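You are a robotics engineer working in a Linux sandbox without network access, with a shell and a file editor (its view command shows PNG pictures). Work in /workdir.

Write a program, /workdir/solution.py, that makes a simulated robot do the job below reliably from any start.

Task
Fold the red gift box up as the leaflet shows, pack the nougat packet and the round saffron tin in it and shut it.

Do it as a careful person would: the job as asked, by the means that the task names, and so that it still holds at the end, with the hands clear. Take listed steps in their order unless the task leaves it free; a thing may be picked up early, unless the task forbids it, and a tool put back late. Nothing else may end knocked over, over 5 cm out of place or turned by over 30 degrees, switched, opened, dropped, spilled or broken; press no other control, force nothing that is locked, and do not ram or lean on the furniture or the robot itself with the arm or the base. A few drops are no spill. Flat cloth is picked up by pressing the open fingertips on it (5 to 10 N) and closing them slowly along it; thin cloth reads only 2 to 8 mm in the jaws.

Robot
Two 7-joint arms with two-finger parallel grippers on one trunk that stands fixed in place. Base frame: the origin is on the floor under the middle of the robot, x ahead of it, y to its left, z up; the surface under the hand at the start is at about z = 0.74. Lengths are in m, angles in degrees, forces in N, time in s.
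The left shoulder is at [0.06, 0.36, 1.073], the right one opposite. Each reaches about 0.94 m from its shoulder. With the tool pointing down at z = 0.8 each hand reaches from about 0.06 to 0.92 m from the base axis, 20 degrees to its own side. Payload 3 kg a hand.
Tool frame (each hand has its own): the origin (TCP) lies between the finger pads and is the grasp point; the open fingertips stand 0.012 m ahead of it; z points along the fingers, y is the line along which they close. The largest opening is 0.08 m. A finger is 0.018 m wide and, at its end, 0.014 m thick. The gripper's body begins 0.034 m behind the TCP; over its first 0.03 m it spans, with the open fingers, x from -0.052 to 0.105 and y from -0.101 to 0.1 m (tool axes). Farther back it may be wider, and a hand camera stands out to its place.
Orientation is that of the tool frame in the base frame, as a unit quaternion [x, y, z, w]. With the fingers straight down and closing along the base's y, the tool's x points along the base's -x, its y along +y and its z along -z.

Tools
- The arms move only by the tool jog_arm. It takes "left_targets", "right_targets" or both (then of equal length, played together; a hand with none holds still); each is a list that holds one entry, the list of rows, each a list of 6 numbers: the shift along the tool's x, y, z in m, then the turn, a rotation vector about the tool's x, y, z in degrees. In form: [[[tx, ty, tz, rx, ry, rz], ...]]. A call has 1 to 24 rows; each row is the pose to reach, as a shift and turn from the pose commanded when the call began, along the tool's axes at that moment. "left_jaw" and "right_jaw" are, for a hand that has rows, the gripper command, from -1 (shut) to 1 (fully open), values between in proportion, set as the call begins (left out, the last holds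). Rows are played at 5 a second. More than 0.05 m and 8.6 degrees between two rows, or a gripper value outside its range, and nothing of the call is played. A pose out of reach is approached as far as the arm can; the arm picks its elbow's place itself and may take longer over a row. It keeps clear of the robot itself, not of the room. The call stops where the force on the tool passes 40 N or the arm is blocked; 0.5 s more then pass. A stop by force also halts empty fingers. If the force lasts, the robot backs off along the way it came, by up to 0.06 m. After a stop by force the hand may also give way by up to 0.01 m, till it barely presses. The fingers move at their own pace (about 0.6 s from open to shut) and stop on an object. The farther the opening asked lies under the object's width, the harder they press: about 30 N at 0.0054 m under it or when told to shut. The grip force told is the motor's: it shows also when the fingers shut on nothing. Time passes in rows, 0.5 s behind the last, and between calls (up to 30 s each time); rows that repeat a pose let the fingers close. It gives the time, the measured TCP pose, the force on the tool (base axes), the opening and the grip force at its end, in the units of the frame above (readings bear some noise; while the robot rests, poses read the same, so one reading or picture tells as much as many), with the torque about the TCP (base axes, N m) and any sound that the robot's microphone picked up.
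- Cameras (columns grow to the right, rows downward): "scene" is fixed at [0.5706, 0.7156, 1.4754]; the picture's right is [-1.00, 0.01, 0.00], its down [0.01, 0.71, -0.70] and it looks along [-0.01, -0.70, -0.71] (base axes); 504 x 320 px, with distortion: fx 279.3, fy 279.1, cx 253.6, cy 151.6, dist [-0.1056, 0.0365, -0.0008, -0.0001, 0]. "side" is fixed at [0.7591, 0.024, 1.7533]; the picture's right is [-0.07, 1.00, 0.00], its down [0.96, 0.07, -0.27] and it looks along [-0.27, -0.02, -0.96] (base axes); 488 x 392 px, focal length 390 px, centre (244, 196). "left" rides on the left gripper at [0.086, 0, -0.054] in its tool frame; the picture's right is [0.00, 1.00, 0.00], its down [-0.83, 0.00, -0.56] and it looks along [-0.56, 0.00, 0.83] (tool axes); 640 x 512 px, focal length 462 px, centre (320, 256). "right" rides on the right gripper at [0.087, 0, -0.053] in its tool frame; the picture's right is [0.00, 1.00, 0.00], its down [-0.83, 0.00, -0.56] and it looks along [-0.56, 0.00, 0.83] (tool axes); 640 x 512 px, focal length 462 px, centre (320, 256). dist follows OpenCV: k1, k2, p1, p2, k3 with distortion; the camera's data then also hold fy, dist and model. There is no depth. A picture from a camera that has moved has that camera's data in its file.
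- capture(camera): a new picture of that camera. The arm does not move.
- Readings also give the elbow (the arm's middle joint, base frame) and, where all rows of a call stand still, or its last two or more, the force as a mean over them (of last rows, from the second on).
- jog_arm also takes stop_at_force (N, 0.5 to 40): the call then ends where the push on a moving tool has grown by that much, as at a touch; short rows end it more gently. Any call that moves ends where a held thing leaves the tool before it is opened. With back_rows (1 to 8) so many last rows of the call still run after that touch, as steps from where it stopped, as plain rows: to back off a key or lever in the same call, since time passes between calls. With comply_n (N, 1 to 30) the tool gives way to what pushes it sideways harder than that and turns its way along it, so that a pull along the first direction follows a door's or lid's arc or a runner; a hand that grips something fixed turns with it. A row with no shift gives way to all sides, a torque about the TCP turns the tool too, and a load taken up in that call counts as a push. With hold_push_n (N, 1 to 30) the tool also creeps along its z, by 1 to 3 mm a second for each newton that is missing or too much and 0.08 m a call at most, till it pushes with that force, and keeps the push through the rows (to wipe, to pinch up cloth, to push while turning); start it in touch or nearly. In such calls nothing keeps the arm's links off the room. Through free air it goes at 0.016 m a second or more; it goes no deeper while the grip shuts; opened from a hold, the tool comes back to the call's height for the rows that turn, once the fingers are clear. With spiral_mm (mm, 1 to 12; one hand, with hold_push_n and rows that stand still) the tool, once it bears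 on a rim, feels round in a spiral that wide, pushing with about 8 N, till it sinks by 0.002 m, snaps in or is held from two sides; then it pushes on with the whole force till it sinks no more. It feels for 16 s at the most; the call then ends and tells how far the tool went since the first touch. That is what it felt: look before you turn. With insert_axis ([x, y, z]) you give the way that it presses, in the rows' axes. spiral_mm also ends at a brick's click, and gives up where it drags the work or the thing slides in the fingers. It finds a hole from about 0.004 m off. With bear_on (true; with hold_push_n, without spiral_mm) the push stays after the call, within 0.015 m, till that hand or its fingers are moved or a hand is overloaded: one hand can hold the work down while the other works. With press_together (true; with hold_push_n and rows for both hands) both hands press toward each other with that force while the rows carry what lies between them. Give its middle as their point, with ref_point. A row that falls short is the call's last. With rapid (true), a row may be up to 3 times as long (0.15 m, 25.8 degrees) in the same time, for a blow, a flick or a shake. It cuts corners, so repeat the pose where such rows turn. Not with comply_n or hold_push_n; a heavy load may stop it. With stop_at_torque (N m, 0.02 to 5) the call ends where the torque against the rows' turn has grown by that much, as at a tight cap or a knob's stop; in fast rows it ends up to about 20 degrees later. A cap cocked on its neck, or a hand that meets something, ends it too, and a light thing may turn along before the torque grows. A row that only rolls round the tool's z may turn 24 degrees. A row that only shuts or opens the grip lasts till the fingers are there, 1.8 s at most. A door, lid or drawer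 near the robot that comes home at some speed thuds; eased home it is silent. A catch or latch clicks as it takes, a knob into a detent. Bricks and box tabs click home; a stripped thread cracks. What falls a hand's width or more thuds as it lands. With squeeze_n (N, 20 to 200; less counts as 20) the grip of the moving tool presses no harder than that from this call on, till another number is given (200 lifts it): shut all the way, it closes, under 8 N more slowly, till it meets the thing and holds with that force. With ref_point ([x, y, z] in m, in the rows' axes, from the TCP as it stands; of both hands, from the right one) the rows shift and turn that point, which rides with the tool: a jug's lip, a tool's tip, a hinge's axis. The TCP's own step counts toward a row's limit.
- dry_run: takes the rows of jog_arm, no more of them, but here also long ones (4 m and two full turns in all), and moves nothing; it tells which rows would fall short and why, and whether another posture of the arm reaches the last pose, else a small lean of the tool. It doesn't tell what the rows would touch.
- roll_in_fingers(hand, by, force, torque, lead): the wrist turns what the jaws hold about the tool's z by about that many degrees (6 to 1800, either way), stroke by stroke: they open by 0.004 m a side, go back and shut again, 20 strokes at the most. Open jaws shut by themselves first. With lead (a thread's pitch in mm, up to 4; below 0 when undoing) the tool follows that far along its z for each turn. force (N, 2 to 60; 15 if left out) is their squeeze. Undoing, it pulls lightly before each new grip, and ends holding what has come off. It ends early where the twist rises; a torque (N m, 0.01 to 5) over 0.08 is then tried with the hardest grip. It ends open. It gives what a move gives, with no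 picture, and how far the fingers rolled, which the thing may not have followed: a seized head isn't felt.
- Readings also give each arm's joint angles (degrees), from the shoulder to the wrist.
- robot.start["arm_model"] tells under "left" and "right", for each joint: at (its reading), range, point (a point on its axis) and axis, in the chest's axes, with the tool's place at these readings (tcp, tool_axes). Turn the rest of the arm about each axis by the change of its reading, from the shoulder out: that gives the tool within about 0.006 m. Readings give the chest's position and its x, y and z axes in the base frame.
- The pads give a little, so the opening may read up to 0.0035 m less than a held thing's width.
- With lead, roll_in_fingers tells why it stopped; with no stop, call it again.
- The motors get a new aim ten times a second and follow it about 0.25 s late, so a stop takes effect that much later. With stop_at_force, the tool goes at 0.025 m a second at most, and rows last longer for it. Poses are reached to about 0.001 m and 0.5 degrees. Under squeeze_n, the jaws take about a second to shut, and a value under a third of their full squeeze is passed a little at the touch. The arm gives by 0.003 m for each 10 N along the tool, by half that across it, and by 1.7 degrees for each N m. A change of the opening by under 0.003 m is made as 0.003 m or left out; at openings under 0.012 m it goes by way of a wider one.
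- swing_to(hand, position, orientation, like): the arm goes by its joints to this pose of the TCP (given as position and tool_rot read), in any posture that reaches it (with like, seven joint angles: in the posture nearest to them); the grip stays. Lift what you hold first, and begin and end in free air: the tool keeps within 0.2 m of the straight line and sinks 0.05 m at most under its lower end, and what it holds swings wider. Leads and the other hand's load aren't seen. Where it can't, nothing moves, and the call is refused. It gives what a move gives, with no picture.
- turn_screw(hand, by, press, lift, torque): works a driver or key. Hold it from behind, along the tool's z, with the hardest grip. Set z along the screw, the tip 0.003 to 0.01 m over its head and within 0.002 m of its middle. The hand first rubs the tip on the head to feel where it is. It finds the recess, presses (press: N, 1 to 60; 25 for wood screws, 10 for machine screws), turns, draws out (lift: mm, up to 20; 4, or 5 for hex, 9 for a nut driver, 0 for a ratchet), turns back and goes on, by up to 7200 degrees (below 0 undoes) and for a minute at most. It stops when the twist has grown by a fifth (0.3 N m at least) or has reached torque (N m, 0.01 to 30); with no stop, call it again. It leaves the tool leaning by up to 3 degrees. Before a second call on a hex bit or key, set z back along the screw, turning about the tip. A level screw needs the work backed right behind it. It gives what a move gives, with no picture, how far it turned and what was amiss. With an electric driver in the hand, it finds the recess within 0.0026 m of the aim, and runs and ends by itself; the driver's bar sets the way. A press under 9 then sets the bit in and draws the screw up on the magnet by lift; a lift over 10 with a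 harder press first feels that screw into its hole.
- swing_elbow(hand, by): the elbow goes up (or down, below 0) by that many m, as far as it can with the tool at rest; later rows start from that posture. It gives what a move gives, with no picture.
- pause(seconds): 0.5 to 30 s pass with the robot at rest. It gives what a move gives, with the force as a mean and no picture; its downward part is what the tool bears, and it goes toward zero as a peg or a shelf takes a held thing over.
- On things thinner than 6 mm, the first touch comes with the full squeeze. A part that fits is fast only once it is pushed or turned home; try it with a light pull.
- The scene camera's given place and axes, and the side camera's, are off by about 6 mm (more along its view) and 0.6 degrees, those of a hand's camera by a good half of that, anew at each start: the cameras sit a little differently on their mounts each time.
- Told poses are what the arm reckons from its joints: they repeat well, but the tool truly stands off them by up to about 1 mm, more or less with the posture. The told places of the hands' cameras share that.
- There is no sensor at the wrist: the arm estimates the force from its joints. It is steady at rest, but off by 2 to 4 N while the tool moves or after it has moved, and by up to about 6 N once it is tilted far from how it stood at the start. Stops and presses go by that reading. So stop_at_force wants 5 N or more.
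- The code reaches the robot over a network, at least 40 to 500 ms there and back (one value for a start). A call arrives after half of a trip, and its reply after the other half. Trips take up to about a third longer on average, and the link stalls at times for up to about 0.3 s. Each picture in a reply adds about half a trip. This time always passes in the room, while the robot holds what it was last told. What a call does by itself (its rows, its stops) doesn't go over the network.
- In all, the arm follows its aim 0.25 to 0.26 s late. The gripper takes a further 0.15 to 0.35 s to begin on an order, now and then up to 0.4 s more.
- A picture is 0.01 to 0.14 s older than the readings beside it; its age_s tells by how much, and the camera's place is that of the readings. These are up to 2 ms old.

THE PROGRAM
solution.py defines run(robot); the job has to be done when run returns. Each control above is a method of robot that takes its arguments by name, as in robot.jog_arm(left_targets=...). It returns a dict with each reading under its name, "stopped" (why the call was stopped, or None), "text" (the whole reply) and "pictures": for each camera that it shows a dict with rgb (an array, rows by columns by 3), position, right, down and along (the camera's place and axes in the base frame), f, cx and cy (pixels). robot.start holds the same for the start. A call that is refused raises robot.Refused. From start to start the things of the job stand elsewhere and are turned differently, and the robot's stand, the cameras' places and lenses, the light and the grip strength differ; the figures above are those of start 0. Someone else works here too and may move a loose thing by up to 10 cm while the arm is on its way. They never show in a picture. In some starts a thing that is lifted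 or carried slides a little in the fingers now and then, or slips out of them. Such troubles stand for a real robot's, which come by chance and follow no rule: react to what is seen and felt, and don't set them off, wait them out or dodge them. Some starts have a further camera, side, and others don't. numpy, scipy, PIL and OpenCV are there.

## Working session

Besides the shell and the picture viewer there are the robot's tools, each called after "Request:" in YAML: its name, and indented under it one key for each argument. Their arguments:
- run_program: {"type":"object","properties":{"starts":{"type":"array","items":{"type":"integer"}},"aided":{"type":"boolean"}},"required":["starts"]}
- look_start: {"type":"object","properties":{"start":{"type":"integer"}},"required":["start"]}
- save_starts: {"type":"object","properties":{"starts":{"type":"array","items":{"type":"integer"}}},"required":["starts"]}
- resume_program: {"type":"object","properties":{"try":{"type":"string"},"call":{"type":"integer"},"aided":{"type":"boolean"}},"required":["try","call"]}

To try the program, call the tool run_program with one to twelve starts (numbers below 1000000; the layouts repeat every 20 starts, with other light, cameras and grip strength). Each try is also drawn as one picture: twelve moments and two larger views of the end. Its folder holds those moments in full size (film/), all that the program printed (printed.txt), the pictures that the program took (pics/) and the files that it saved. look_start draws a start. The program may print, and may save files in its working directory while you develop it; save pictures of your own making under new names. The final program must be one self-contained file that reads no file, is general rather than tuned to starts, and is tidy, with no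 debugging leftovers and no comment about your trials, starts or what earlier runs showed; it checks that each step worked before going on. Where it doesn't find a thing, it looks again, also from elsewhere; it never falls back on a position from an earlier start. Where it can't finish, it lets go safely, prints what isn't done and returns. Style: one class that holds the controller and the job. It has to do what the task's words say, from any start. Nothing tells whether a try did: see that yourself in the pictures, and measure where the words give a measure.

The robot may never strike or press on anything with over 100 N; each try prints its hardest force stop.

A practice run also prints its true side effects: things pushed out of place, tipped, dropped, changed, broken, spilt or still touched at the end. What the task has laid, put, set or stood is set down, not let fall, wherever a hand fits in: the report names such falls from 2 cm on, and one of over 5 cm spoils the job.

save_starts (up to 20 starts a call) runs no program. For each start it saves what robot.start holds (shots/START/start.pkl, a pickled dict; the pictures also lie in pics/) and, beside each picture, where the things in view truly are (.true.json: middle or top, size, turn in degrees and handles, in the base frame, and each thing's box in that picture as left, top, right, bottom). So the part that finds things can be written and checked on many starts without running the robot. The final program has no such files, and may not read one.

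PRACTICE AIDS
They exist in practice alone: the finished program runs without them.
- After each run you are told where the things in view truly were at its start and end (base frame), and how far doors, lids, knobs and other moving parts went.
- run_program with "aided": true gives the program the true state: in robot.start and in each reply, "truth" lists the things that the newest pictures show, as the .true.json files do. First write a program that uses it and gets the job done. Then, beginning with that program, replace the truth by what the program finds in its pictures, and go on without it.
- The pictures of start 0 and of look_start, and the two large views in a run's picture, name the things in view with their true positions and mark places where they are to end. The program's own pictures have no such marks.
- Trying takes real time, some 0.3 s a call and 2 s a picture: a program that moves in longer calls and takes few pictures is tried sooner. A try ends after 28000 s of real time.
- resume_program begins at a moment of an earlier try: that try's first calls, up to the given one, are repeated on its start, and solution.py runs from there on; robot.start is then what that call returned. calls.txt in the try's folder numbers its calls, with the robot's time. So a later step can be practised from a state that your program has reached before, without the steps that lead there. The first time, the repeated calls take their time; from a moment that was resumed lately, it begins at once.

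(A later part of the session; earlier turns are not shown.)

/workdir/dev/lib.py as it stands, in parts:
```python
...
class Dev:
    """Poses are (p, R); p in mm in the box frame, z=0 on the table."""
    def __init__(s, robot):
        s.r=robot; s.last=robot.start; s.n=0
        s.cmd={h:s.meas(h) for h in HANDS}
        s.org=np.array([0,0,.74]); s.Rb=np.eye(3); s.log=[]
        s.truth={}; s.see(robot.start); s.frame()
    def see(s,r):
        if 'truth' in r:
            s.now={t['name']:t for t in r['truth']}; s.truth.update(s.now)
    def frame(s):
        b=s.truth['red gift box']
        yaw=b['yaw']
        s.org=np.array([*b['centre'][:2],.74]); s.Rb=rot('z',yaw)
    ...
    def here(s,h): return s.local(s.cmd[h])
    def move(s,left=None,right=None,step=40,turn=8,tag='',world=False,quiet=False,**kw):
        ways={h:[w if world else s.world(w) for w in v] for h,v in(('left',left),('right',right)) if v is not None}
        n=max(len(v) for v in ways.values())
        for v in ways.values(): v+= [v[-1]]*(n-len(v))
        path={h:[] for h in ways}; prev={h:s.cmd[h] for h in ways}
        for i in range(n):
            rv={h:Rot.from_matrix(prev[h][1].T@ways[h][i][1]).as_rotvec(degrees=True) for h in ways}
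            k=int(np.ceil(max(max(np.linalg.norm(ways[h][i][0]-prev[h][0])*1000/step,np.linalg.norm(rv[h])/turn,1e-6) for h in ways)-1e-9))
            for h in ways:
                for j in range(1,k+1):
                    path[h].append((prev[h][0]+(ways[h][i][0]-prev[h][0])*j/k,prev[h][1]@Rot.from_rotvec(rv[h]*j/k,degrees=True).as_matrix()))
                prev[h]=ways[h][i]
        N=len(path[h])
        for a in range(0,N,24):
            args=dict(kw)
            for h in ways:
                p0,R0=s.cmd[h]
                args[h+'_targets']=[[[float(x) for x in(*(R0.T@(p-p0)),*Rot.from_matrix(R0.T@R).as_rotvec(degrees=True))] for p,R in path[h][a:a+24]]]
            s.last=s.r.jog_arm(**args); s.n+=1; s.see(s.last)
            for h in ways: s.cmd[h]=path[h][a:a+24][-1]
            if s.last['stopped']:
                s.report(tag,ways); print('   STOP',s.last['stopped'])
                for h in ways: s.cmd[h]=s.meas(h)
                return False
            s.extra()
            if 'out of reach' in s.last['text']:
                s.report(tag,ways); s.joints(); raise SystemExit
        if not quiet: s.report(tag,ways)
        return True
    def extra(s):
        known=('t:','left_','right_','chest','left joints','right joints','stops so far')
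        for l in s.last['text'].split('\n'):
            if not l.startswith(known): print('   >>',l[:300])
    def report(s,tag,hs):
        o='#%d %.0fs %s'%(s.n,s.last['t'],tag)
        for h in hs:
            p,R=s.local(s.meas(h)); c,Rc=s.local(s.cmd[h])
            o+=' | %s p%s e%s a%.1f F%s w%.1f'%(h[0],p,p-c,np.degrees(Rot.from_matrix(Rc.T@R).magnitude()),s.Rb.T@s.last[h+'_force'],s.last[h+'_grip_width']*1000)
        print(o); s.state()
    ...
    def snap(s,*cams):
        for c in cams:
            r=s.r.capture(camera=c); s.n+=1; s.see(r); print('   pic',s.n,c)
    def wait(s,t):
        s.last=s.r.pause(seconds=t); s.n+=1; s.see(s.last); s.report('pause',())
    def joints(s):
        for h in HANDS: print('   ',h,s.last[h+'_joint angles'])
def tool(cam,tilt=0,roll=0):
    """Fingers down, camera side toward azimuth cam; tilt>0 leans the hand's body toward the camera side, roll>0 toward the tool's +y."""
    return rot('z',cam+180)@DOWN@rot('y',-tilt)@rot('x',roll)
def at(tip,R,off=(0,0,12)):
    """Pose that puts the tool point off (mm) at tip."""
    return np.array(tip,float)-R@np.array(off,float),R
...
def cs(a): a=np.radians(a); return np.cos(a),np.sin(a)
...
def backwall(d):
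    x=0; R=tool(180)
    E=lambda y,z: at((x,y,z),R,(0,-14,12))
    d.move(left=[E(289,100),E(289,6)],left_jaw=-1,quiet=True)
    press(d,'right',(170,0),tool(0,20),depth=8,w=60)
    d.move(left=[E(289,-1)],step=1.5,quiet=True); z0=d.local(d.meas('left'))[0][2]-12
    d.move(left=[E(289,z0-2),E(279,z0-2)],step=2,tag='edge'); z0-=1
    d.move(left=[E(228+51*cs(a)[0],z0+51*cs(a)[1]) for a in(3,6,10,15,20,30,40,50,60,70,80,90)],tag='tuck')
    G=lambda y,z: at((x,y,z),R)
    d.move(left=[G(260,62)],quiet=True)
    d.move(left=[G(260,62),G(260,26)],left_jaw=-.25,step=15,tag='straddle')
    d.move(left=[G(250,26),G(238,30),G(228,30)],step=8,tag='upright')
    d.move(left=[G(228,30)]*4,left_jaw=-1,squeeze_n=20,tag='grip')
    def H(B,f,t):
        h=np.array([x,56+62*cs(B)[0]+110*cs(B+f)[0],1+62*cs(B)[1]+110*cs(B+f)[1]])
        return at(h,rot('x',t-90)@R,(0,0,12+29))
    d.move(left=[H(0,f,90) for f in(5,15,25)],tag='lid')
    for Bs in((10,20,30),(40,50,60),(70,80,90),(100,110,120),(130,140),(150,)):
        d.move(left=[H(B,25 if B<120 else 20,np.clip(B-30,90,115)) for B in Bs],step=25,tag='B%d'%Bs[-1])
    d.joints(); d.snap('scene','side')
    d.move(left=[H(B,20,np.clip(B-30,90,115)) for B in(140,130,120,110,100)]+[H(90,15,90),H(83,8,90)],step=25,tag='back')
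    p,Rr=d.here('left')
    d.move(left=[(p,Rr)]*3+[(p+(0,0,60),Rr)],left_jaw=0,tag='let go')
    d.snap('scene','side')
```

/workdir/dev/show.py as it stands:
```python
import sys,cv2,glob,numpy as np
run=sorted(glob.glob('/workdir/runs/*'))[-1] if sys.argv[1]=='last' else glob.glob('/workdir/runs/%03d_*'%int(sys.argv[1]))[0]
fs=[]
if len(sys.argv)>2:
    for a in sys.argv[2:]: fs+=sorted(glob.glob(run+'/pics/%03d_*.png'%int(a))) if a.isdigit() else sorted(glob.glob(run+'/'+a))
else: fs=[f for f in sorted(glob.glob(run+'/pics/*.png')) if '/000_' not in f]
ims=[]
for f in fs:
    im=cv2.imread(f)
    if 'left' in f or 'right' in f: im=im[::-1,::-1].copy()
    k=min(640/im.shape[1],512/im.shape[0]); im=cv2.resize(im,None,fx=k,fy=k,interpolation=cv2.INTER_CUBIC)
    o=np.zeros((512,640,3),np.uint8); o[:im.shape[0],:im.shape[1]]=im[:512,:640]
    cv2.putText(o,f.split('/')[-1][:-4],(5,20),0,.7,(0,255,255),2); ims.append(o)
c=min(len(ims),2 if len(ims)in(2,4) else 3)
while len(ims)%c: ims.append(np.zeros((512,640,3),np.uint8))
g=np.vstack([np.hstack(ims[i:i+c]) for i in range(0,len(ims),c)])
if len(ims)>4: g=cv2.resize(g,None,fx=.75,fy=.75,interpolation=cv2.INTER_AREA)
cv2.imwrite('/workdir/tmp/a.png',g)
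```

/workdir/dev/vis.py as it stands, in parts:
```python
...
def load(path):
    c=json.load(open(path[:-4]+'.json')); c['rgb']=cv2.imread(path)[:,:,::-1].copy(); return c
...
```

Request:
resume_program:
  try: "017_start13"
  call: 8
  aided: true

```text
start 13: the program ran to its end; ended at 78 s after 23 calls; force stops 0; side effects: gift box right inner is still touched; picture: runs/021_start13/film.png
truly, at the start (base frame, m): red gift box middle [0.472, 0.203, 0.741], turned -7.0 degrees; nougat packet middle [0.494, -0.176, 0.759], turned 118.0 degrees; red gift box inside top [0.473, 0.207, 0.742], turned -7.0 degrees; round saffron tin middle [0.576, -0.125, 0.758], turned 130.0 degrees; gift board middle [0.532, -0.152, 0.744], turned 122.0 degrees; red gift box back wall middle [0.483, 0.29, 0.741], turned to -0.0 degrees (shut 90.0, open 0.0); red gift box lid middle [0.494, 0.375, 0.741], turned to 0.0 degrees (shut 90.0, open 0.0); red gift box right back ear middle [0.59, 0.274, 0.741], turned to 0.0 degrees (shut 90.0, open 0.0); red gift box left back ear middle [0.376, 0.302, 0.741], turned to 0.0 degrees (shut 90.0, open 0.0); red gift box right lid wing middle [0.595, 0.363, 0.741], turned to 0.0 degrees (shut 90.0, open 0.0); red gift box right outer wall middle [0.588, 0.188, 0.741], turned to -0.0 degrees (shut 90.0, open 0.0); red gift box left lid wing middle [0.395, 0.389, 0.741], turned to 0.0 degrees (shut 90.0, open 0.0); red gift box right front ear middle [0.568, 0.105, 0.741], turned to -0.0 degrees (shut 90.0, open 0.0); red gift box left outer wall middle [0.356, 0.218, 0.741], turned to -0.0 degrees (shut 90.0, open 0.0); red gift box right wall top middle [0.621, 0.184, 0.741], turned to 0.0 degrees (shut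 90.0, open 0.0); red gift box tuck flap middle [0.505, 0.457, 0.741], turned to -0.0 degrees (shut 90.0, open 0.0)
truly, at the end (base frame, m): red gift box middle [0.468, 0.279, 0.741], turned -65.0 degrees; nougat packet middle [0.494, -0.176, 0.759], turned 118.0 degrees; red gift box inside top [0.472, 0.28, 0.742], turned -65.0 degrees; round saffron tin middle [0.576, -0.125, 0.758], turned 130.0 degrees; red gift box right wall top middle [0.531, 0.142, 0.741], turned to -0.2 degrees (shut 90.0, open 0.0); red gift box right inner wall middle [0.545, 0.113, 0.741], turned to 0.3 degrees (shut 90.0, open 0.0); red gift box right outer wall middle [0.517, 0.173, 0.741], turned to -0.0 degrees (shut 90.0, open 0.0); red gift box right front ear middle [0.436, 0.145, 0.741], turned to 0.2 degrees (shut 90.0, open 0.0); red gift box right back ear middle [0.591, 0.217, 0.741], turned to 0.0 degrees (shut 90.0, open 0.0); red gift box right lid wing middle [0.668, 0.261, 0.741], turned to 0.8 degrees (shut 90.0, open 0.0); red gift box front wall middle [0.39, 0.242, 0.741], turned to 0.0 degrees (shut 90.0, open 0.0); red gift box back wall middle [0.547, 0.315, 0.741], turned to 0.0 degrees (shut 90.0, open 0.0); red gift box lid middle [0.625, 0.352, 0.741], turned to -0.1 degrees (shut 90.0, open 0.0); gift board middle [0.532, -0.152, 0.744], turned 122.0 degrees; red gift box left outer wall middle [0.419, 0.385, 0.741], turned to 0.5 degrees (shut 90.0, open 0.0); red gift box left front ear middle [0.345, 0.341, 0.741], turned to 0.2 degrees (shut 90.0, open 0.0)
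truly, parts that move: red gift box back wall turns from 90 (shut) to 0 (open) degrees: -0 at the start, -0 to 7.6 on the way, 0 at the end; red gift box lid turns from 90 (shut) to 0 (open) degrees: 0 at the start, -0.1 to 7.2 on the way, -0.1 at the end; red gift box right back ear turns from 90 (shut) to 0 (open) degrees: 0 at the start, 0 to 0 on the way, 0 at the end; red gift box left back ear turns from 90 (shut) to 0 (open) degrees: 0 at the start, 0 to 0.2 on the way, 0.2 at the end; red gift box right lid wing turns from 90 (shut) to 0 (open) degrees: 0 at the start, 0 to 0.8 on the way, 0.8 at the end; red gift box right outer wall turns from 90 (shut) to 0 (open) degrees: -0 at the start, -0.2 to 0.1 on the way, -0 at the end; red gift box left lid wing turns from 90 (shut) to 0 (open) degrees: 0 at the start, 0 to 0.3 on the way, 0.3 at the end; red gift box right front ear turns from 90 (shut) to 0 (open) degrees: -0 at the start, -0 to 0.2 on the way, 0.2 at the end
#3 37s hold | r p[165.8   0.3  16. ] e[0.2 0.3 7.4] a0.2 F[ 1.4 -4.  12.5] w59.7
      box [0. 0. 1.] yaw+0 tilt0 
#5 42s edge | l p[ -0.7 296.6  12.8] e[-0.7  3.6  2.1] a0.4 F[-0.5  9.   1.2] w0.0
      box [-0. -1.  1.] yaw+1 tilt0 
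#6 45s tuck | l p[  1.  242.1  62.8] e[1.  0.1 0.1] a0.2 F[ 0.1  1.7 -0.9] w0.0
      box [ 1. -4.  1.] yaw+1 tilt0 tuck=87 
#8 50s straddle | l p[  1.3 265.1  51.6] e[ 1.3  5.1 13.6] a0.4 F[-2.1  6.4 20.8] w29.3
      box [ 1. -3.  1.] yaw+1 tilt0 tuck=80 
#9 52s upright | l p[  0.8 228.9  42.8] e[0.8 0.9 0.8] a0.3 F[-1.6  3.2 -1.1] w29.6
      box [ 1. -3.  1.] yaw+1 tilt0 lid=5 tuck=138 
#10 54s grip | l p[  0.6 228.4  42.8] e[0.6 0.4 0.8] a0.4 F[-1.2  1.8 -0.8] w0.6
      box [ 1. -3.  1.] yaw+1 tilt0 tuck=113 
#11 56s lid | l p[  0.4 218.2  88.9] e[0.4 0.5 0.4] a0.1 F[-0.4  3.3 -2.4] w0.6
      box [ 1. -3.  1.] yaw+1 tilt0 B=8 lid=7 tuck=100 
#12 58s B30 | l p[  0.7 172.9 163.5] e[0.7 0.1 0.4] a0.1 F[1.3 1.8 1.3] w0.6
      box [ 0. -2.  1.] yaw+1 tilt0 tuck=71 Rw=1 
#13 60s B60 | l p[  1.3  96.9 205.6] e[1.3 0.3 0.3] a0.1 F[ 0.4  1.6 -0.6] w0.6
      box [ 0. -2.  1.] yaw+1 tilt0 tuck=71 Rw=1 
#14 62s B90 | l p[  0.9   9.4 204. ] e[ 0.9 -0.1  0.3] a0.1 F[-0.5  2.4 -1.9] w0.6
      box [ 0. -2.  1.] yaw+1 tilt0 Rw=1 
#15 64s B120 | l p[  1.3 -59.3 166.5] e[1.3 0.  0.1] a0.1 F[0.  1.3 0.5] w0.6
      box [ 0. -2.  1.] yaw+1 tilt0 Rw=1 
#16 67s B140 | l p[   0.9 -108.9  117. ] e[ 0.9  0.  -0. ] a0.5 F[-1.   1.3 -0.7] w0.6
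      box [ 0. -2.  1.] yaw+1 tilt0 Rw=1 
#17 68s B150 | l p[   1.7 -123.1   88.1] e[ 1.7  0.2 -0.2] a0.4 F[ 1.5  0.7 -1. ] w0.6
      box [ 0. -2.  1.] yaw+1 tilt0 Rw=1 
    left [13.2, -0.5, 6.6, 164.3, -97.8, 17.2, 49.5]
    right [17.2, 53.6, 28.1, 97.6, -5.6, 28.8, -75.0]
   pic 18 scene
   pic 19 side
#20 74s back | l p[  0.7  62.3 213.9] e[0.7 0.7 0.4] a0.2 F[ 0.1 -0.2  0.6] w0.6
      box [ 0. -2.  1.] yaw+1 tilt0 tuck=71 Rw=1 
#21 76s let go | l p[  0.7  61.5 274.1] e[ 0.7 -0.1  0.6] a0.3 F[ 1.1  0.9 -1.4] w39.7
      box [ 0. -2.  1.] yaw+1 tilt0 Rw=1 
   pic 22 scene
   pic 23 side
```

```bash
cd /workdir; ls runs/021_start13 runs/021_start13/film; cat runs/021_start13/calls.txt | tr '\n' ';'
```

```text
runs/021_start13:
calls.txt
film
film.png
pics
printed.txt
solution.py

runs/021_start13/film:
00_28s.png
01_34s.png
02_40s.png
03_45s.png
04_52s.png
05_58s.png
06_58s.png
07_64s.png
08_69s.png
09_76s.png
10_77s.png
11_78s.png
1 5.7 s jog_arm;2 7.2 s jog_arm;3 9.6 s jog_arm;4 11.5 s jog_arm;5 17.2 s jog_arm;6 23.1 s jog_arm;7 27.7 s jog_arm;8 29.4 s jog_arm;9 31.8 s jog_arm;10 34.1 s jog_arm;11 37.1 s jog_arm;12 39.8 s jog_arm;13 42.0 s jog_arm;14 45.3 s jog_arm;15 47.3 s jog_arm;16 49.5 s jog_arm;17 51.7 s jog_arm;18 54.4 s jog_arm;19 56.0 s jog_arm;20 58.1 s jog_arm;21 60.3 s jog_arm;22 62.5 s jog_arm;23 64.5 s jog_arm;24 67.2 s jog_arm;25 68.5 s jog_arm;26 69.0 s capture;27 69.7 s capture;28 73.7 s jog_arm;29 76.0 s jog_arm;30 76.5 s capture;31 77.2 s capture;
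```

View /workdir/runs/021_start13/film.png

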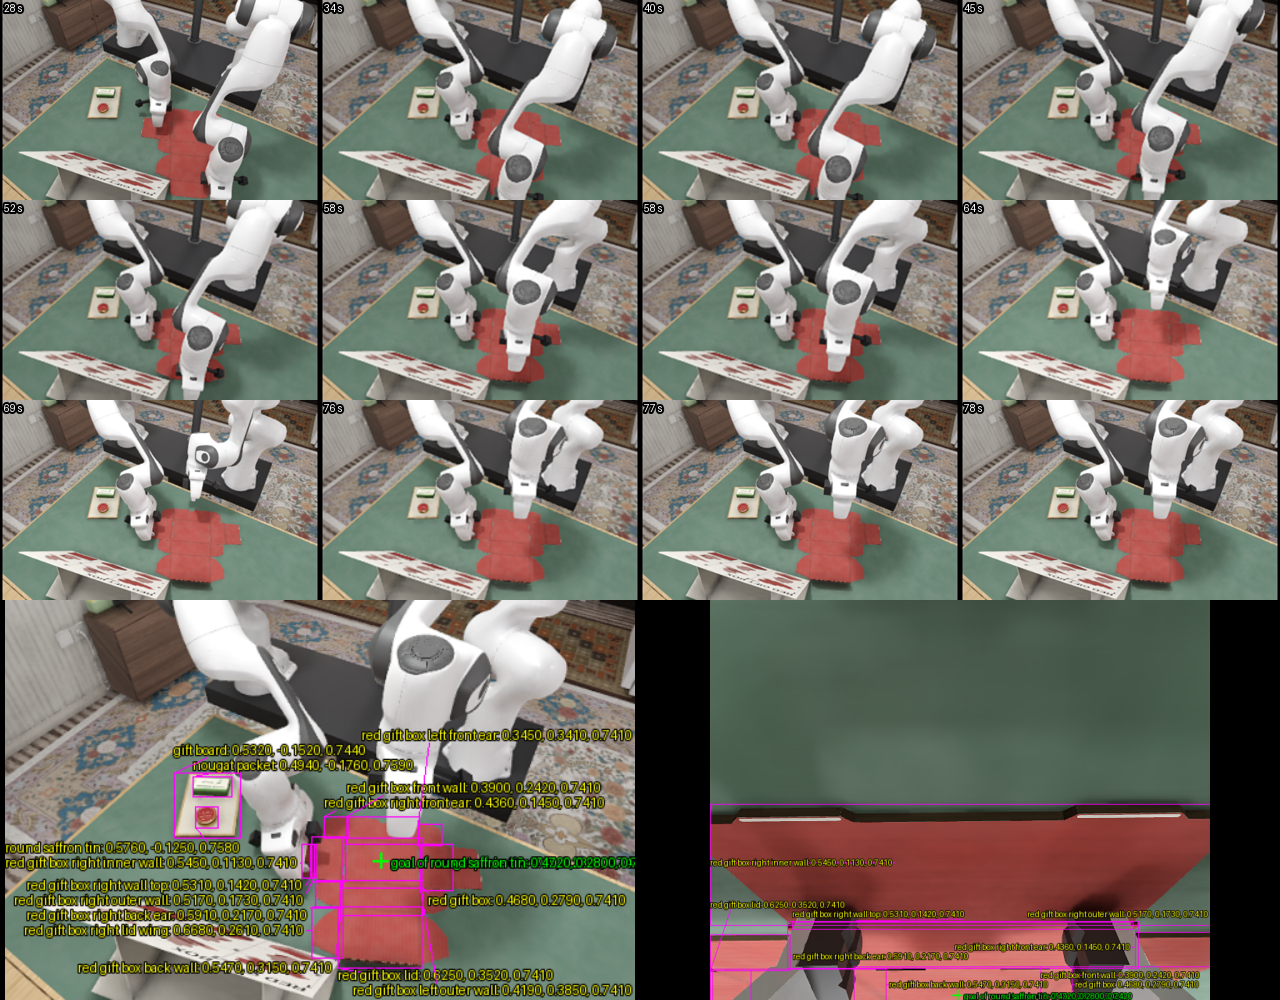

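```bash
cd /workdir; cat > solution.py <<'E'
import sys; sys.path.insert(0,'/workdir')
from dev.lib import *
def run(robot):
    d=Dev(robot); R=tool(180)
    G=lambda y,z: at((0,y,z),R)
    d.report('start',['left'])
    for y,z in((252,51),(262,51),(262,56),(262,62),(262,80)):
        d.move(left=[G(y,z)],tag='%d %d'%(y,z))
    d.wait(2); d.wait(5)
    d.snap('left')
E
```

```text
(no output)
```

Request:
resume_program:
  try: "021_start13"
  call: 14
  aided: true

```text
start 13: the program ran to its end; ended at 61 s after 8 calls; force stops 0; side effects: gift box flap is still touched; gift box right inner is still touched; picture: runs/022_start13/film.png
truly, at the start (base frame, m): red gift box middle [0.472, 0.203, 0.741], turned -7.0 degrees; nougat packet middle [0.494, -0.176, 0.759], turned 118.0 degrees; red gift box inside top [0.473, 0.207, 0.742], turned -7.0 degrees; round saffron tin middle [0.576, -0.125, 0.758], turned 130.0 degrees; gift board middle [0.532, -0.152, 0.744], turned 122.0 degrees; red gift box back wall middle [0.483, 0.29, 0.741], turned to -0.0 degrees (shut 90.0, open 0.0); red gift box lid middle [0.494, 0.375, 0.741], turned to 0.0 degrees (shut 90.0, open 0.0); red gift box right back ear middle [0.59, 0.274, 0.741], turned to 0.0 degrees (shut 90.0, open 0.0); red gift box left back ear middle [0.376, 0.302, 0.741], turned to 0.0 degrees (shut 90.0, open 0.0); red gift box right lid wing middle [0.595, 0.363, 0.741], turned to 0.0 degrees (shut 90.0, open 0.0); red gift box right outer wall middle [0.588, 0.188, 0.741], turned to -0.0 degrees (shut 90.0, open 0.0); red gift box left lid wing middle [0.395, 0.389, 0.741], turned to 0.0 degrees (shut 90.0, open 0.0); red gift box right front ear middle [0.568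, 0.105, 0.741], turned to -0.0 degrees (shut 90.0, open 0.0); red gift box left outer wall middle [0.356, 0.218, 0.741], turned to -0.0 degrees (shut 90.0, open 0.0); red gift box right wall top middle [0.621, 0.184, 0.741], turned to 0.0 degrees (shut 90.0, open 0.0); red gift box tuck flap middle [0.505, 0.457, 0.741], turned to -0.0 degrees (shut 90.0, open 0.0)
truly, at the end (base frame, m): red gift box middle [0.468, 0.278, 0.741], turned -65.0 degrees; nougat packet middle [0.494, -0.176, 0.759], turned 118.0 degrees; red gift box inside top [0.471, 0.28, 0.742], turned -65.0 degrees; round saffron tin middle [0.576, -0.125, 0.758], turned 130.0 degrees; red gift box right wall top middle [0.531, 0.142, 0.741], turned to -0.3 degrees (shut 90.0, open 0.0); red gift box right inner wall middle [0.545, 0.113, 0.741], turned to 0.3 degrees (shut 90.0, open 0.0); red gift box tuck flap middle [0.681, 0.378, 0.794], turned to 56.9 degrees (shut 90.0, open 0.0); red gift box right outer wall middle [0.517, 0.172, 0.741], turned to -0.0 degrees (shut 90.0, open 0.0); red gift box right front ear middle [0.436, 0.144, 0.741], turned to 0.0 degrees (shut 90.0, open 0.0); red gift box right back ear middle [0.591, 0.216, 0.744], turned to 0.0 degrees (shut 90.0, open 0.0); red gift box lid middle [0.623, 0.351, 0.758], turned to 5.3 degrees (shut 90.0, open 0.0); red gift box left lid wing middle [0.581, 0.443, 0.758], turned to 0.2 degrees (shut 90.0, open 0.0); red gift box right lid wing middle [0.667, 0.26, 0.758], turned to 0.0 degrees (shut 90.0, open 0.0); red gift box front wall middle [0.389, 0.242, 0.741], turned to 0.0 degrees (shut 90.0, open 0.0); red gift box back wall middle [0.546, 0.315, 0.744], turned to 5.7 degrees (shut 90.0, open 0.0); red gift box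 left back ear middle [0.499, 0.412, 0.744], turned to 0.2 degrees (shut 90.0, open 0.0)
truly, parts that move: red gift box back wall turns from 90 (shut) to 0 (open) degrees: -0 at the start, -0 to 5.7 on the way, 5.7 at the end; red gift box lid turns from 90 (shut) to 0 (open) degrees: 0 at the start, 0 to 5.3 on the way, 5.3 at the end; red gift box right back ear turns from 90 (shut) to 0 (open) degrees: 0 at the start, 0 to 0 on the way, 0 at the end; red gift box left back ear turns from 90 (shut) to 0 (open) degrees: 0 at the start, 0 to 0.2 on the way, 0.2 at the end; red gift box right lid wing turns from 90 (shut) to 0 (open) degrees: 0 at the start, 0 to 0 on the way, 0 at the end; red gift box right outer wall turns from 90 (shut) to 0 (open) degrees: -0 at the start, -0 to -0 on the way, -0 at the end; red gift box left lid wing turns from 90 (shut) to 0 (open) degrees: 0 at the start, 0 to 0.2 on the way, 0.2 at the end; red gift box right front ear turns from 90 (shut) to 0 (open) degrees: -0 at the start, -0 to -0 on the way, 0 at the end
#0 45s start | l p[  4.6 245.8  62.8] e[0. 0. 0.] a0.0 F[ 0.1  1.7 -0.9] w0.0
      box [0. 0. 1.] yaw+0 tilt0 tuck=87 
#1 46s 252 51 | l p[ -0.7 251.7  63.4] e[-0.7 -0.3  0.4] a0.3 F[ 1.1  1.7 -1.1] w0.0
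      box [0. 0. 1.] yaw+0 tilt0 lid=1 tuck=80 
#2 48s 262 51 | l p[ -0.3 261.6  63.2] e[-0.3 -0.4  0.2] a0.3 F[-0.2  0.6 -1.7] w0.0
      box [0. 1. 1.] yaw+0 tilt0 lid=2 tuck=68 
#3 49s 262 56 | l p[ -0.2 261.5  67.7] e[-0.2 -0.5 -0.3] a0.3 F[-0.1  1.9 -1.2] w0.0
      box [0. 1. 1.] yaw+0 tilt0 B=1 lid=3 tuck=66 
#4 50s 262 62 | l p[ -0.  261.6  74.1] e[-0.  -0.4  0.1] a0.3 F[ 0.1  1.9 -0.9] w0.0
      box [0. 1. 1.] yaw+0 tilt0 B=3 lid=4 tuck=63 
#5 51s 262 80 | l p[ -0.1 261.5  91.9] e[-0.1 -0.5 -0.1] a0.3 F[-0.9  1.1 -1.3] w0.0
      box [0. 1. 1.] yaw+0 tilt0 B=6 lid=5 tuck=57 
#6 54s pause
      box [0. 1. 1.] yaw+0 tilt0 B=6 lid=5 tuck=57 
#7 60s pause
      box [0. 1. 1.] yaw+0 tilt0 B=6 lid=5 tuck=57 
   pic 8 left
```

```bash
cd /workdir; python3 - <<'E'
s=open('dev/lib.py').read()
s=s.replace("    d.move(left=[G(260,62)],quiet=True)\n    d.move(left=[G(260,62),G(260,26)],left_jaw=-.25,step=15,tag='straddle')","    d.move(left=[G(275,40),G(298,30),G(298,62)],step=12,tag='release')\n    d.move(left=[G(262,62),G(262,28)],left_jaw=-.15,step=12,tag='straddle')")
s=s.replace("[G(250,26),G(238,30),G(228,30)]","[G(250,28),G(238,30),G(226,30)]").replace("[G(228,30)]*4","[G(226,30)]*4")
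open('dev/lib.py','w').write(s)
E
cat > solution.py <<'E'
import sys; sys.path.insert(0,'/workdir')
from dev.lib import *
def run(robot):
    d=Dev(robot); backwall(d)
E
```

```text
(no output)
```

Request:
resume_program:
  try: "017_start13"
  call: 8
  aided: true

```text
start 13: the program ran to its end; ended at 79 s after 23 calls; force stops 0; side effects: gift box right inner is still touched; picture: runs/023_start13/film.png
truly, at the start (base frame, m): red gift box middle [0.472, 0.203, 0.741], turned -7.0 degrees; nougat packet middle [0.494, -0.176, 0.759], turned 118.0 degrees; red gift box inside top [0.473, 0.207, 0.742], turned -7.0 degrees; round saffron tin middle [0.576, -0.125, 0.758], turned 130.0 degrees; gift board middle [0.532, -0.152, 0.744], turned 122.0 degrees; red gift box back wall middle [0.483, 0.29, 0.741], turned to -0.0 degrees (shut 90.0, open 0.0); red gift box lid middle [0.494, 0.375, 0.741], turned to 0.0 degrees (shut 90.0, open 0.0); red gift box right back ear middle [0.59, 0.274, 0.741], turned to 0.0 degrees (shut 90.0, open 0.0); red gift box left back ear middle [0.376, 0.302, 0.741], turned to 0.0 degrees (shut 90.0, open 0.0); red gift box right lid wing middle [0.595, 0.363, 0.741], turned to 0.0 degrees (shut 90.0, open 0.0); red gift box right outer wall middle [0.588, 0.188, 0.741], turned to -0.0 degrees (shut 90.0, open 0.0); red gift box left lid wing middle [0.395, 0.389, 0.741], turned to 0.0 degrees (shut 90.0, open 0.0); red gift box right front ear middle [0.568, 0.105, 0.741], turned to -0.0 degrees (shut 90.0, open 0.0); red gift box left outer wall middle [0.356, 0.218, 0.741], turned to -0.0 degrees (shut 90.0, open 0.0); red gift box right wall top middle [0.621, 0.184, 0.741], turned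 to 0.0 degrees (shut 90.0, open 0.0); red gift box tuck flap middle [0.505, 0.457, 0.741], turned to -0.0 degrees (shut 90.0, open 0.0)
truly, at the end (base frame, m): red gift box middle [0.469, 0.28, 0.741], turned -65.0 degrees; nougat packet middle [0.494, -0.176, 0.759], turned 118.0 degrees; red gift box inside top [0.472, 0.282, 0.742], turned -65.0 degrees; round saffron tin middle [0.576, -0.125, 0.758], turned 130.0 degrees; red gift box right wall top middle [0.532, 0.144, 0.741], turned to -0.2 degrees (shut 90.0, open 0.0); red gift box right inner wall middle [0.545, 0.114, 0.741], turned to 0.2 degrees (shut 90.0, open 0.0); red gift box right outer wall middle [0.518, 0.174, 0.741], turned to -0.0 degrees (shut 90.0, open 0.0); red gift box tuck flap middle [0.53, 0.309, 0.94], turned to -0.4 degrees (shut 90.0, open 0.0); red gift box right back ear middle [0.569, 0.208, 0.77], turned to -2.0 degrees (shut 90.0, open 0.0); red gift box right front ear middle [0.436, 0.147, 0.741], turned to 0.8 degrees (shut 90.0, open 0.0); red gift box right lid wing middle [0.57, 0.216, 0.859], turned to 0.0 degrees (shut 90.0, open 0.0); red gift box lid middle [0.528, 0.308, 0.857], turned to 6.7 degrees (shut 90.0, open 0.0); red gift box back wall middle [0.523, 0.306, 0.772], turned to 82.2 degrees (shut 90.0, open 0.0); red gift box left lid wing middle [0.486, 0.399, 0.858], turned to 0.2 degrees (shut 90.0, open 0.0); red gift box front wall middle [0.39, 0.244, 0.741], turned to 0.1 degrees (shut 90.0, open 0.0); red gift box left back ear middle [0.479, 0.404, 0.77], turned to -2.0 degrees (shut 90.0, open 0.0)
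truly, parts that move: red gift box back wall turns from 90 (shut) to 0 (open) degrees: -0 at the start, -0 to 147.6 on the way, 82.2 at the end; red gift box lid turns from 90 (shut) to 0 (open) degrees: 0 at the start, 0 to 22.2 on the way, 6.7 at the end; red gift box right back ear turns from 90 (shut) to 0 (open) degrees: 0 at the start, -13.5 to 0 on the way, -2 at the end; red gift box left back ear turns from 90 (shut) to 0 (open) degrees: 0 at the start, -13.6 to 0.2 on the way, -2 at the end; red gift box right lid wing turns from 90 (shut) to 0 (open) degrees: 0 at the start, 0 to 0 on the way, 0 at the end; red gift box right outer wall turns from 90 (shut) to 0 (open) degrees: -0 at the start, -9.1 to -0 on the way, -0 at the end; red gift box left lid wing turns from 90 (shut) to 0 (open) degrees: 0 at the start, 0 to 0.2 on the way, 0.2 at the end; red gift box right front ear turns from 90 (shut) to 0 (open) degrees: -0 at the start, -0 to 0.8 on the way, 0.8 at the end
#3 37s hold | r p[165.8   0.3  16. ] e[0.2 0.3 7.4] a0.2 F[ 1.3 -4.1 12.5] w59.7
      box [0. 0. 1.] yaw+0 tilt0 
#5 41s edge | l p[ -1.8 295.8  12.8] e[-1.8  2.8  2.1] a0.3 F[-1.9  8.2 -0.2] w0.0
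      box [ 1. -1.  1.] yaw+1 tilt0 
#6 45s tuck | l p[  1.3 241.8  64.1] e[ 1.3 -0.2  1.4] a0.2 F[ 0.4  2.3 -0.3] w0.0
      box [ 1. -3.  1.] yaw+1 tilt0 tuck=87 
#7 48s release | l p[  0.7 298.3  75.1] e[0.7 0.3 1.1] a0.1 F[ 0.4  0.2 -1.6] w0.0
      box [ 0. -2.  1.] yaw+1 tilt0 tuck=43 
#8 50s straddle | l p[  1.1 261.7  40.9] e[ 1.1 -0.3  0.9] a0.2 F[-0.2 -0.1 -0.5] w33.9
      box [ 0. -2.  1.] yaw+1 tilt0 tuck=43 
#9 52s upright | l p[  1.3 225.9  43.2] e[ 1.3 -0.1  1.2] a0.2 F[-1.1  1.  -0.9] w34.2
      box [ 0. -2.  1.] yaw+1 tilt0 B=1 lid=3 tuck=64 
#10 56s grip | l p[  1.2 226.1  43.1] e[1.2 0.1 1.1] a0.3 F[ 1.9 -0.7 -0.7] w2.0
      box [ 0. -2.  1.] yaw+1 tilt0 B=1 lid=4 tuck=85 
#11 57s lid | l p[  0.6 217.2  89.4] e[ 0.6 -0.5  0.9] a0.5 F[ 0.8  1.4 -1.7] w2.0
      box [-0. -1.  2.] yaw+1 tilt0 B=12 lid=10 tuck=67 Ro=-2 Rt=1 Ri=1 
#12 59s B30 | l p[  0.7 172.3 163.8] e[ 0.7 -0.5  0.7] a0.6 F[ 1.8  2.6 -1.1] w2.0
      box [ 1. -1.  7.] yaw+1 tilt1 B=40 lid=11 tuck=39 Ro=-7 Rt=3 Ri=4 
#13 62s B60 | l p[  0.6  96.3 205.5] e[ 0.6 -0.3  0.2] a0.4 F[ 1.8  2.  -1.8] w2.0
      box [ 1. -1.  7.] yaw+1 tilt1 B=71 lid=8 tuck=12 Ro=-7 Rt=3 Ri=4 
#14 64s B90 | l p[  1.1   9.4 204.3] e[ 1.1 -0.2  0.6] a0.4 F[ 2.8  1.9 -1.2] w2.0
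      box [ 1. -1.  6.] yaw+1 tilt1 B=101 lid=6 tuck=-17 Ro=-7 Rt=2 Ri=3 
#15 66s B120 | l p[  1.2 -59.  166.1] e[ 1.2  0.3 -0.3] a0.7 F[ 2.3  1.  -1. ] w2.0
      box [ 1. -1.  5.] yaw+1 tilt1 B=129 lid=4 tuck=-42 Ro=-7 Rt=2 Ri=3 
#16 68s B140 | l p[   1.7 -107.1  118.1] e[1.7 1.7 1.1] a1.0 F[ 5.3  5.5 -1.2] w2.0
      box [ 0. -2.  4.] yaw+1 tilt2 B=143 lid=13 tuck=-44 LFe=2 RBe=-3 Ro=-8 Rt=2 Ri=4 
#17 70s B150 | l p[   2.6 -120.    90. ] e[2.6 3.3 1.7] a1.1 F[6.2 6.9 2.4] w2.0
      box [ 0. -2.  4.] yaw+1 tilt2 B=146 lid=22 tuck=-51 LFe=2 RBe=-9 Ro=-8 Rt=3 Ri=4 
    left [13.5, -0.7, 6.3, 164.1, -99.0, 17.5, 50.9]
    right [17.3, 53.7, 28.2, 97.4, -5.7, 28.9, -75.1]
   pic 18 scene
   pic 19 side
#20 75s back | l p[  0.5  61.9 213.7] e[0.5 0.3 0.2] a0.4 F[ 0.6  1.4 -2. ] w2.0
      B=83 lid=7 LBe=-2 RBe=-2 Lo=1 Ro=-9 Rt=4 Ri=5 
#21 78s let go | l p[  0.9  61.  273.7] e[ 0.9 -0.6  0.2] a0.3 F[ 0.6 -0.2 -0.9] w40.0
      B=82 lid=7 RFe=1 LBe=-2 RBe=-2 
   pic 22 scene
   pic 23 side
```

```bash
cd /workdir; python3 dev/show.py last; cat runs/023_start13/calls.txt | tail -4
```

```text
28 75.0 s jog_arm
29 77.6 s jog_arm
30 78.0 s capture
31 78.7 s capture
```

View /workdir/tmp/a.png

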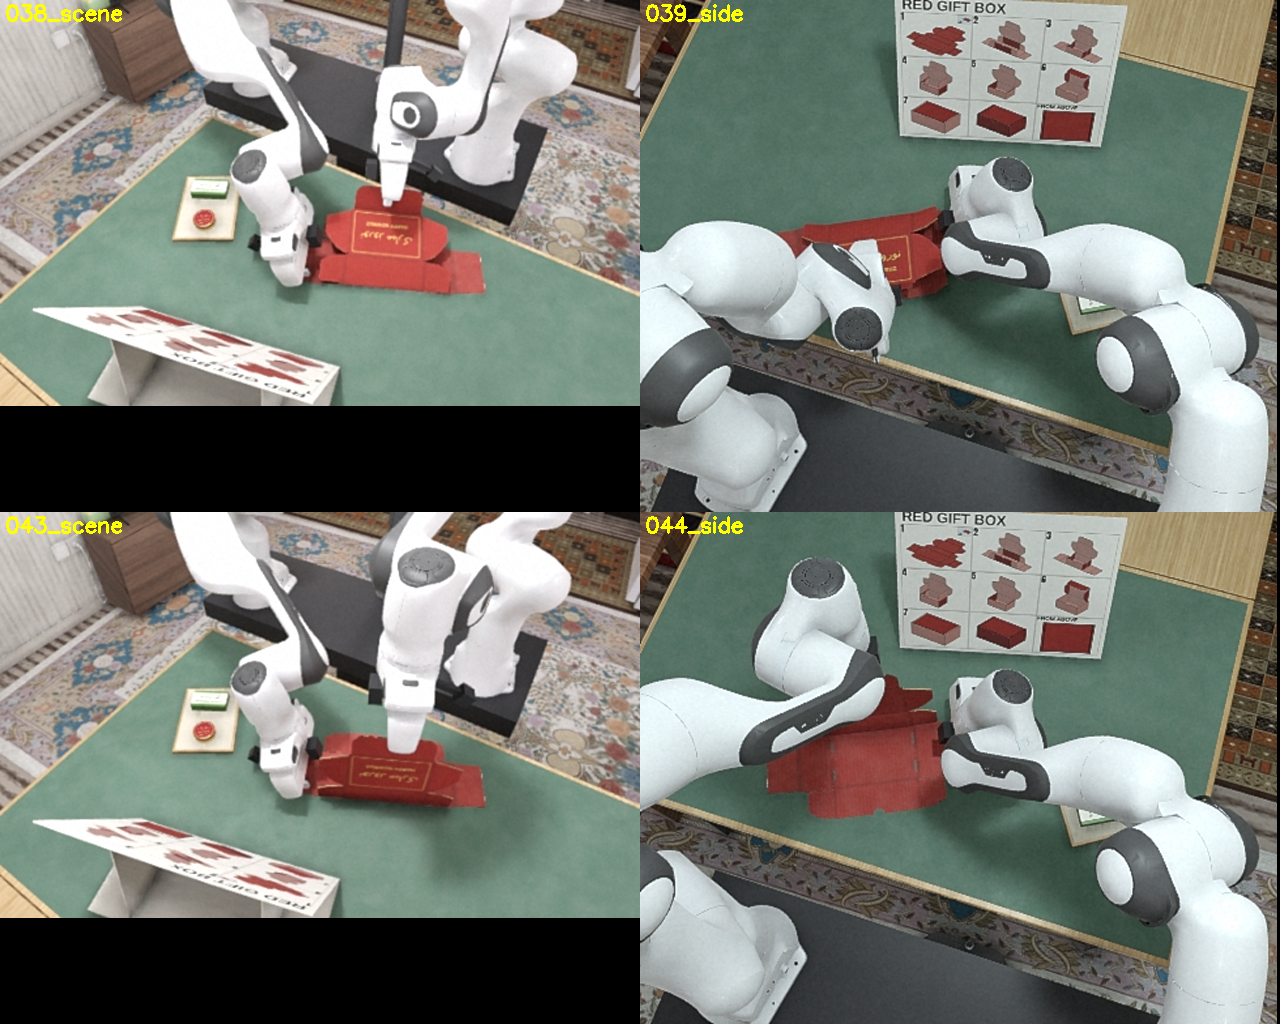

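```bash
cd /workdir; python3 - <<'E'
s=open('dev/lib.py').read()
s=s.replace("        s.truth={}; s.see(robot.start); s.frame()","""        s.truth={}; s.see(robot.start)
        try: s.cmd,s.org,s.Rb=pickle.load(open(s.key(),'rb')); print('state restored')
        except Exception: s.frame()
    def key(s): return '/workdir/tmp/st/%.1f_%.4f_%.4f.pkl'%(s.last['t'],sum(s.last['left_position']),sum(s.last['right_position']))
    def save(s): pickle.dump((s.cmd,s.org,s.Rb),open(s.key(),'wb'))""")
s=s.replace("            s.extra()\n","            s.extra(); s.save()\n")
s+='''
HAND={1:'right',-1:'left'}
def side(s,az,tilt=0,roll=0):
    """Orientation given for the right side (s=1), mirrored for the left."""
    return tool(az if s>0 else 180-az,tilt,roll*s)
def backear(d,s):
    h=HAND[s]; w=50; z=20
    def P(e,L,gap=0,z=z):
        R=side(s,-min(max(e,0),90),28)
        c,n=cs(e); p=np.array([s*(83.5+L*c+(1+gap)*n),59.5-L*n+(1+gap)*c,z])
        return at(p,R,(-9*np.clip((e-90)/20,0,1),-s*w/2,12))
    p,R=d.here(h)
    d.move(**{h:[(np.array([s*170,0,p[2]]),R),P(0,85,8,60),P(0,85,8),P(0,42,8)],h+'_jaw':w/40-1},tag='behind ear')
    d.snap('scene')
    for es in((0,15,30,45),(60,75,90),(105,120,135),(150,),(160,),(170,),(180,)):
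        d.move(**{h:[P(e,42 if e<100 else 38) for e in es]},step=10,tag='e%d'%es[-1])
    d.snap('scene'); d.joints()
    d.move(**{h:[P(e,40) for e in(160,140,120,100,80,70)]+[P(70,45,5,100)]},step=12,tag='off')
'''
open('dev/lib.py','w').write(s)
E
mkdir -p tmp/st
cat > solution.py <<'E'
import sys; sys.path.insert(0,'/workdir')
from dev.lib import *
def run(robot):
    d=Dev(robot); backwall(d); backear(d,-1)
E
python3 -c "
from dev.lib import *
print(side(1,0)[:,1],side(-1,0)[:,1])"
sed -i "s/d.joints(); d.snap('scene','side')/d.joints()/; /^    d.snap('scene','side')$/d; s/(0,0,12+29)/(0,0,12+24)/" dev/lib.py
```

```text
[-0. -1.  0.] [0. 1. 0.]
```

Request:
resume_program:
  try: "017_start13"
  call: 8
  aided: true

```text
start 13: the program ran to its end; ended at 101 s after 30 calls; force stops 0; side effects: gift box right inner is still touched; picture: runs/024_start13/film.png
truly, at the start (base frame, m): red gift box middle [0.472, 0.203, 0.741], turned -7.0 degrees; nougat packet middle [0.494, -0.176, 0.759], turned 118.0 degrees; red gift box inside top [0.473, 0.207, 0.742], turned -7.0 degrees; round saffron tin middle [0.576, -0.125, 0.758], turned 130.0 degrees; gift board middle [0.532, -0.152, 0.744], turned 122.0 degrees; red gift box back wall middle [0.483, 0.29, 0.741], turned to -0.0 degrees (shut 90.0, open 0.0); red gift box lid middle [0.494, 0.375, 0.741], turned to 0.0 degrees (shut 90.0, open 0.0); red gift box right back ear middle [0.59, 0.274, 0.741], turned to 0.0 degrees (shut 90.0, open 0.0); red gift box left back ear middle [0.376, 0.302, 0.741], turned to 0.0 degrees (shut 90.0, open 0.0); red gift box right lid wing middle [0.595, 0.363, 0.741], turned to 0.0 degrees (shut 90.0, open 0.0); red gift box right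 outer wall middle [0.588, 0.188, 0.741], turned to -0.0 degrees (shut 90.0, open 0.0); red gift box left lid wing middle [0.395, 0.389, 0.741], turned to 0.0 degrees (shut 90.0, open 0.0); red gift box right front ear middle [0.568, 0.105, 0.741], turned to -0.0 degrees (shut 90.0, open 0.0); red gift box left outer wall middle [0.356, 0.218, 0.741], turned to -0.0 degrees (shut 90.0, open 0.0); red gift box right wall top middle [0.621, 0.184, 0.741], turned to 0.0 degrees (shut 90.0, open 0.0); red gift box tuck flap middle [0.505, 0.457, 0.741], turned to -0.0 degrees (shut 90.0, open 0.0)
truly, at the end (base frame, m): red gift box middle [0.469, 0.281, 0.741], turned -65.0 degrees; nougat packet middle [0.494, -0.176, 0.759], turned 118.0 degrees; red gift box inside top [0.473, 0.283, 0.742], turned -65.0 degrees; round saffron tin middle [0.576, -0.125, 0.758], turned 130.0 degrees; red gift box right wall top middle [0.532, 0.144, 0.741], turned to -0.3 degrees (shut 90.0, open 0.0); red gift box right inner wall middle [0.545, 0.115, 0.741], turned to 0.3 degrees (shut 90.0, open 0.0); red gift box right outer wall middle [0.518, 0.175, 0.741], turned to -0.0 degrees (shut 90.0, open 0.0); red gift box left back ear middle [0.481, 0.375, 0.779], turned to 97.0 degrees (shut 90.0, open 0.0); red gift box right back ear middle [0.579, 0.212, 0.766], turned to -1.3 degrees (shut 90.0, open 0.0); red gift box right front ear middle [0.437, 0.147, 0.741], turned to 0.1 degrees (shut 90.0, open 0.0); red gift box left lid wing middle [0.527, 0.418, 0.846], turned to 0.2 degrees (shut 90.0, open 0.0); red gift box left outer wall middle [0.42, 0.387, 0.741], turned to -0.0 degrees (shut 90.0, open 0.0); red gift box left wall top middle [0.406, 0.418, 0.741], turned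 to 0.1 degrees (shut 90.0, open 0.0); red gift box lid middle [0.568, 0.326, 0.845], turned to 7.2 degrees (shut 90.0, open 0.0); red gift box back wall middle [0.534, 0.311, 0.768], turned to 59.5 degrees (shut 90.0, open 0.0); red gift box left front ear middle [0.346, 0.344, 0.742], turned to 1.2 degrees (shut 90.0, open 0.0)
truly, parts that move: red gift box back wall turns from 90 (shut) to 0 (open) degrees: -0 at the start, -0 to 146.4 on the way, 59.5 at the end; red gift box lid turns from 90 (shut) to 0 (open) degrees: 0 at the start, 0 to 23.5 on the way, 7.2 at the end; red gift box right back ear turns from 90 (shut) to 0 (open) degrees: 0 at the start, -9.2 to 0 on the way, -1.3 at the end; red gift box left back ear turns from 90 (shut) to 0 (open) degrees: 0 at the start, -1.4 to 171.9 on the way, 97 at the end; red gift box right lid wing turns from 90 (shut) to 0 (open) degrees: 0 at the start, 0 to 0.1 on the way, 0.1 at the end; red gift box right outer wall turns from 90 (shut) to 0 (open) degrees: -0 at the start, -7.4 to -0 on the way, -0 at the end; red gift box left lid wing turns from 90 (shut) to 0 (open) degrees: 0 at the start, 0 to 0.2 on the way, 0.2 at the end; red gift box right front ear turns from 90 (shut) to 0 (open) degrees: -0 at the start, -0 to 0.1 on the way, 0.1 at the end
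 a0.4 F[ 1.5  2.2 -0.7] w2.0
      box [-0. -1.  3.] yaw+1 tilt1 B=101 lid=6 tuck=-18 Ro=-4 Rt=1 Ri=2 
#15 66s B120 | l p[  1.2 -58.9 160.9] e[ 1.2  0.4 -0.5] a0.1 F[1.7 2.3 0.1] w2.0
      box [-0. -1.  3.] yaw+1 tilt1 B=129 lid=4 tuck=-43 LFe=1 Ro=-5 Rt=2 Ri=2 
#16 69s B140 | l p[   2.3 -105.9  112.8] e[2.3 1.3 0.5] a0.2 F[ 4.1  3.3 -0.2] w2.0
      box [-1. -2.  4.] yaw+1 tilt2 B=143 lid=13 tuck=-45 LFe=2 RBe=-3 Ro=-7 Rt=2 Ri=3 
#17 71s B150 | l p[   2.8 -118.4   84. ] e[2.8 2.9 0.3] a0.3 F[6.2 6.9 0.6] w2.0
      box [-1. -2.  4.] yaw+1 tilt2 B=146 lid=24 tuck=-53 LFe=2 RBe=-9 Ro=-7 Rt=2 Ri=3 
    left [16.9, 1.1, 2.5, 163.1, -100.5, 17.3, 51.5]
    right [17.5, 53.6, 28.0, 97.4, -5.8, 28.8, -74.7]
#18 75s back | l p[  0.7  61.8 208. ] e[ 0.7  0.1 -0.5] a0.5 F[ 1.1  2.2 -2.9] w2.0
      box [-1. -1.  7.] yaw+1 tilt1 B=83 lid=8 tuck=-1 LBe=-1 RBe=-1 Ro=-6 Rt=2 Ri=3 
#19 77s let go | l p[  0.1  61.6 269.1] e[ 0.1 -0.   0.6] a0.4 F[ 1.2  1.7 -1.5] w40.0
      box [-1. -1.  1.] yaw+1 tilt0 B=79 lid=8 tuck=-1 LBe=-1 RBe=-1 
#20 82s behind ear | l p[-130.2   43.5   30.2] e[ 1.   0.  -0.4] a0.2 F[2.5 1.  0.2] w49.9
      box [-1. -1.  1.] yaw+1 tilt0 B=79 LFe=1 LBe=-1 RBe=-1 
   pic 21 scene
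#22 87s e45 | l p[-99.7   9.5  30.7] e[0.5 0.6 0.1] a0.5 F[ 0.6  2.  -0.6] w49.9
      box [-1. -1.  1.] yaw+1 tilt0 B=89 LFe=1 LBe=43 RBe=-1 
#23 89s e90 | l p[-59.2  12.6  30.9] e[0.3 0.7 0.3] a0.3 F[-0.1  1.5  1.8] w49.9
      box [-1. -1.  1.] yaw+1 tilt0 B=87 lid=8 LFe=1 LBe=94 RBe=-1 
#24 91s e135 | l p[-31.2  18.6  26.2] e[ 1.1  0.3 -0.2] a0.2 F[0.8 1.6 1.9] w49.9
      box [-1. -1.  1.] yaw+1 tilt0 B=81 lid=8 LBe=140 RBe=-1 
#25 92s e150 | l p[-25.5  26.3  26.6] e[0.6 0.3 0.2] a0.1 F[0.4 2.9 1.8] w49.9
      box [-1. -1.  1.] yaw+1 tilt0 B=71 lid=8 LBe=151 RBe=-1 
#26 93s e160 | l p[-22.   32.5  27.1] e[1.2 0.6 0.7] a0.1 F[-0.   1.2  1.3] w49.9
      box [-1. -1.  1.] yaw+1 tilt0 B=69 lid=8 LBe=159 RBe=-1 
#27 94s e170 | l p[-20.1  38.2  27.1] e[ 1.1 -0.2  0.7] a0.2 F[0.4 0.8 0.5] w49.9
      box [-1. -1.  1.] yaw+1 tilt0 B=68 lid=8 LBe=167 RBe=-1 
#28 95s e180 | l p[-19.8  45.   26.7] e[0.7 0.1 0.3] a0.1 F[1.7 0.6 0.3] w49.9
      box [-1. -1.  1.] yaw+1 tilt0 B=59 lid=7 LBe=172 RBe=-1 
   pic 29 scene
    left [96.3, -85.1, -110.4, 149.6, -134.1, 77.7, 97.7]
    right [17.6, 53.6, 27.9, 97.4, -5.7, 28.7, -74.4]
#30 101s off | l p[-82.3   5.4 110.6] e[ 0.6 -0.1  0. ] a0.5 F[ 1.5  2.5 -1.5] w49.9
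      box [-1. -1.  1.] yaw+1 tilt0 B=60 lid=7 LFe=1 LBe=97 RBe=-1
```

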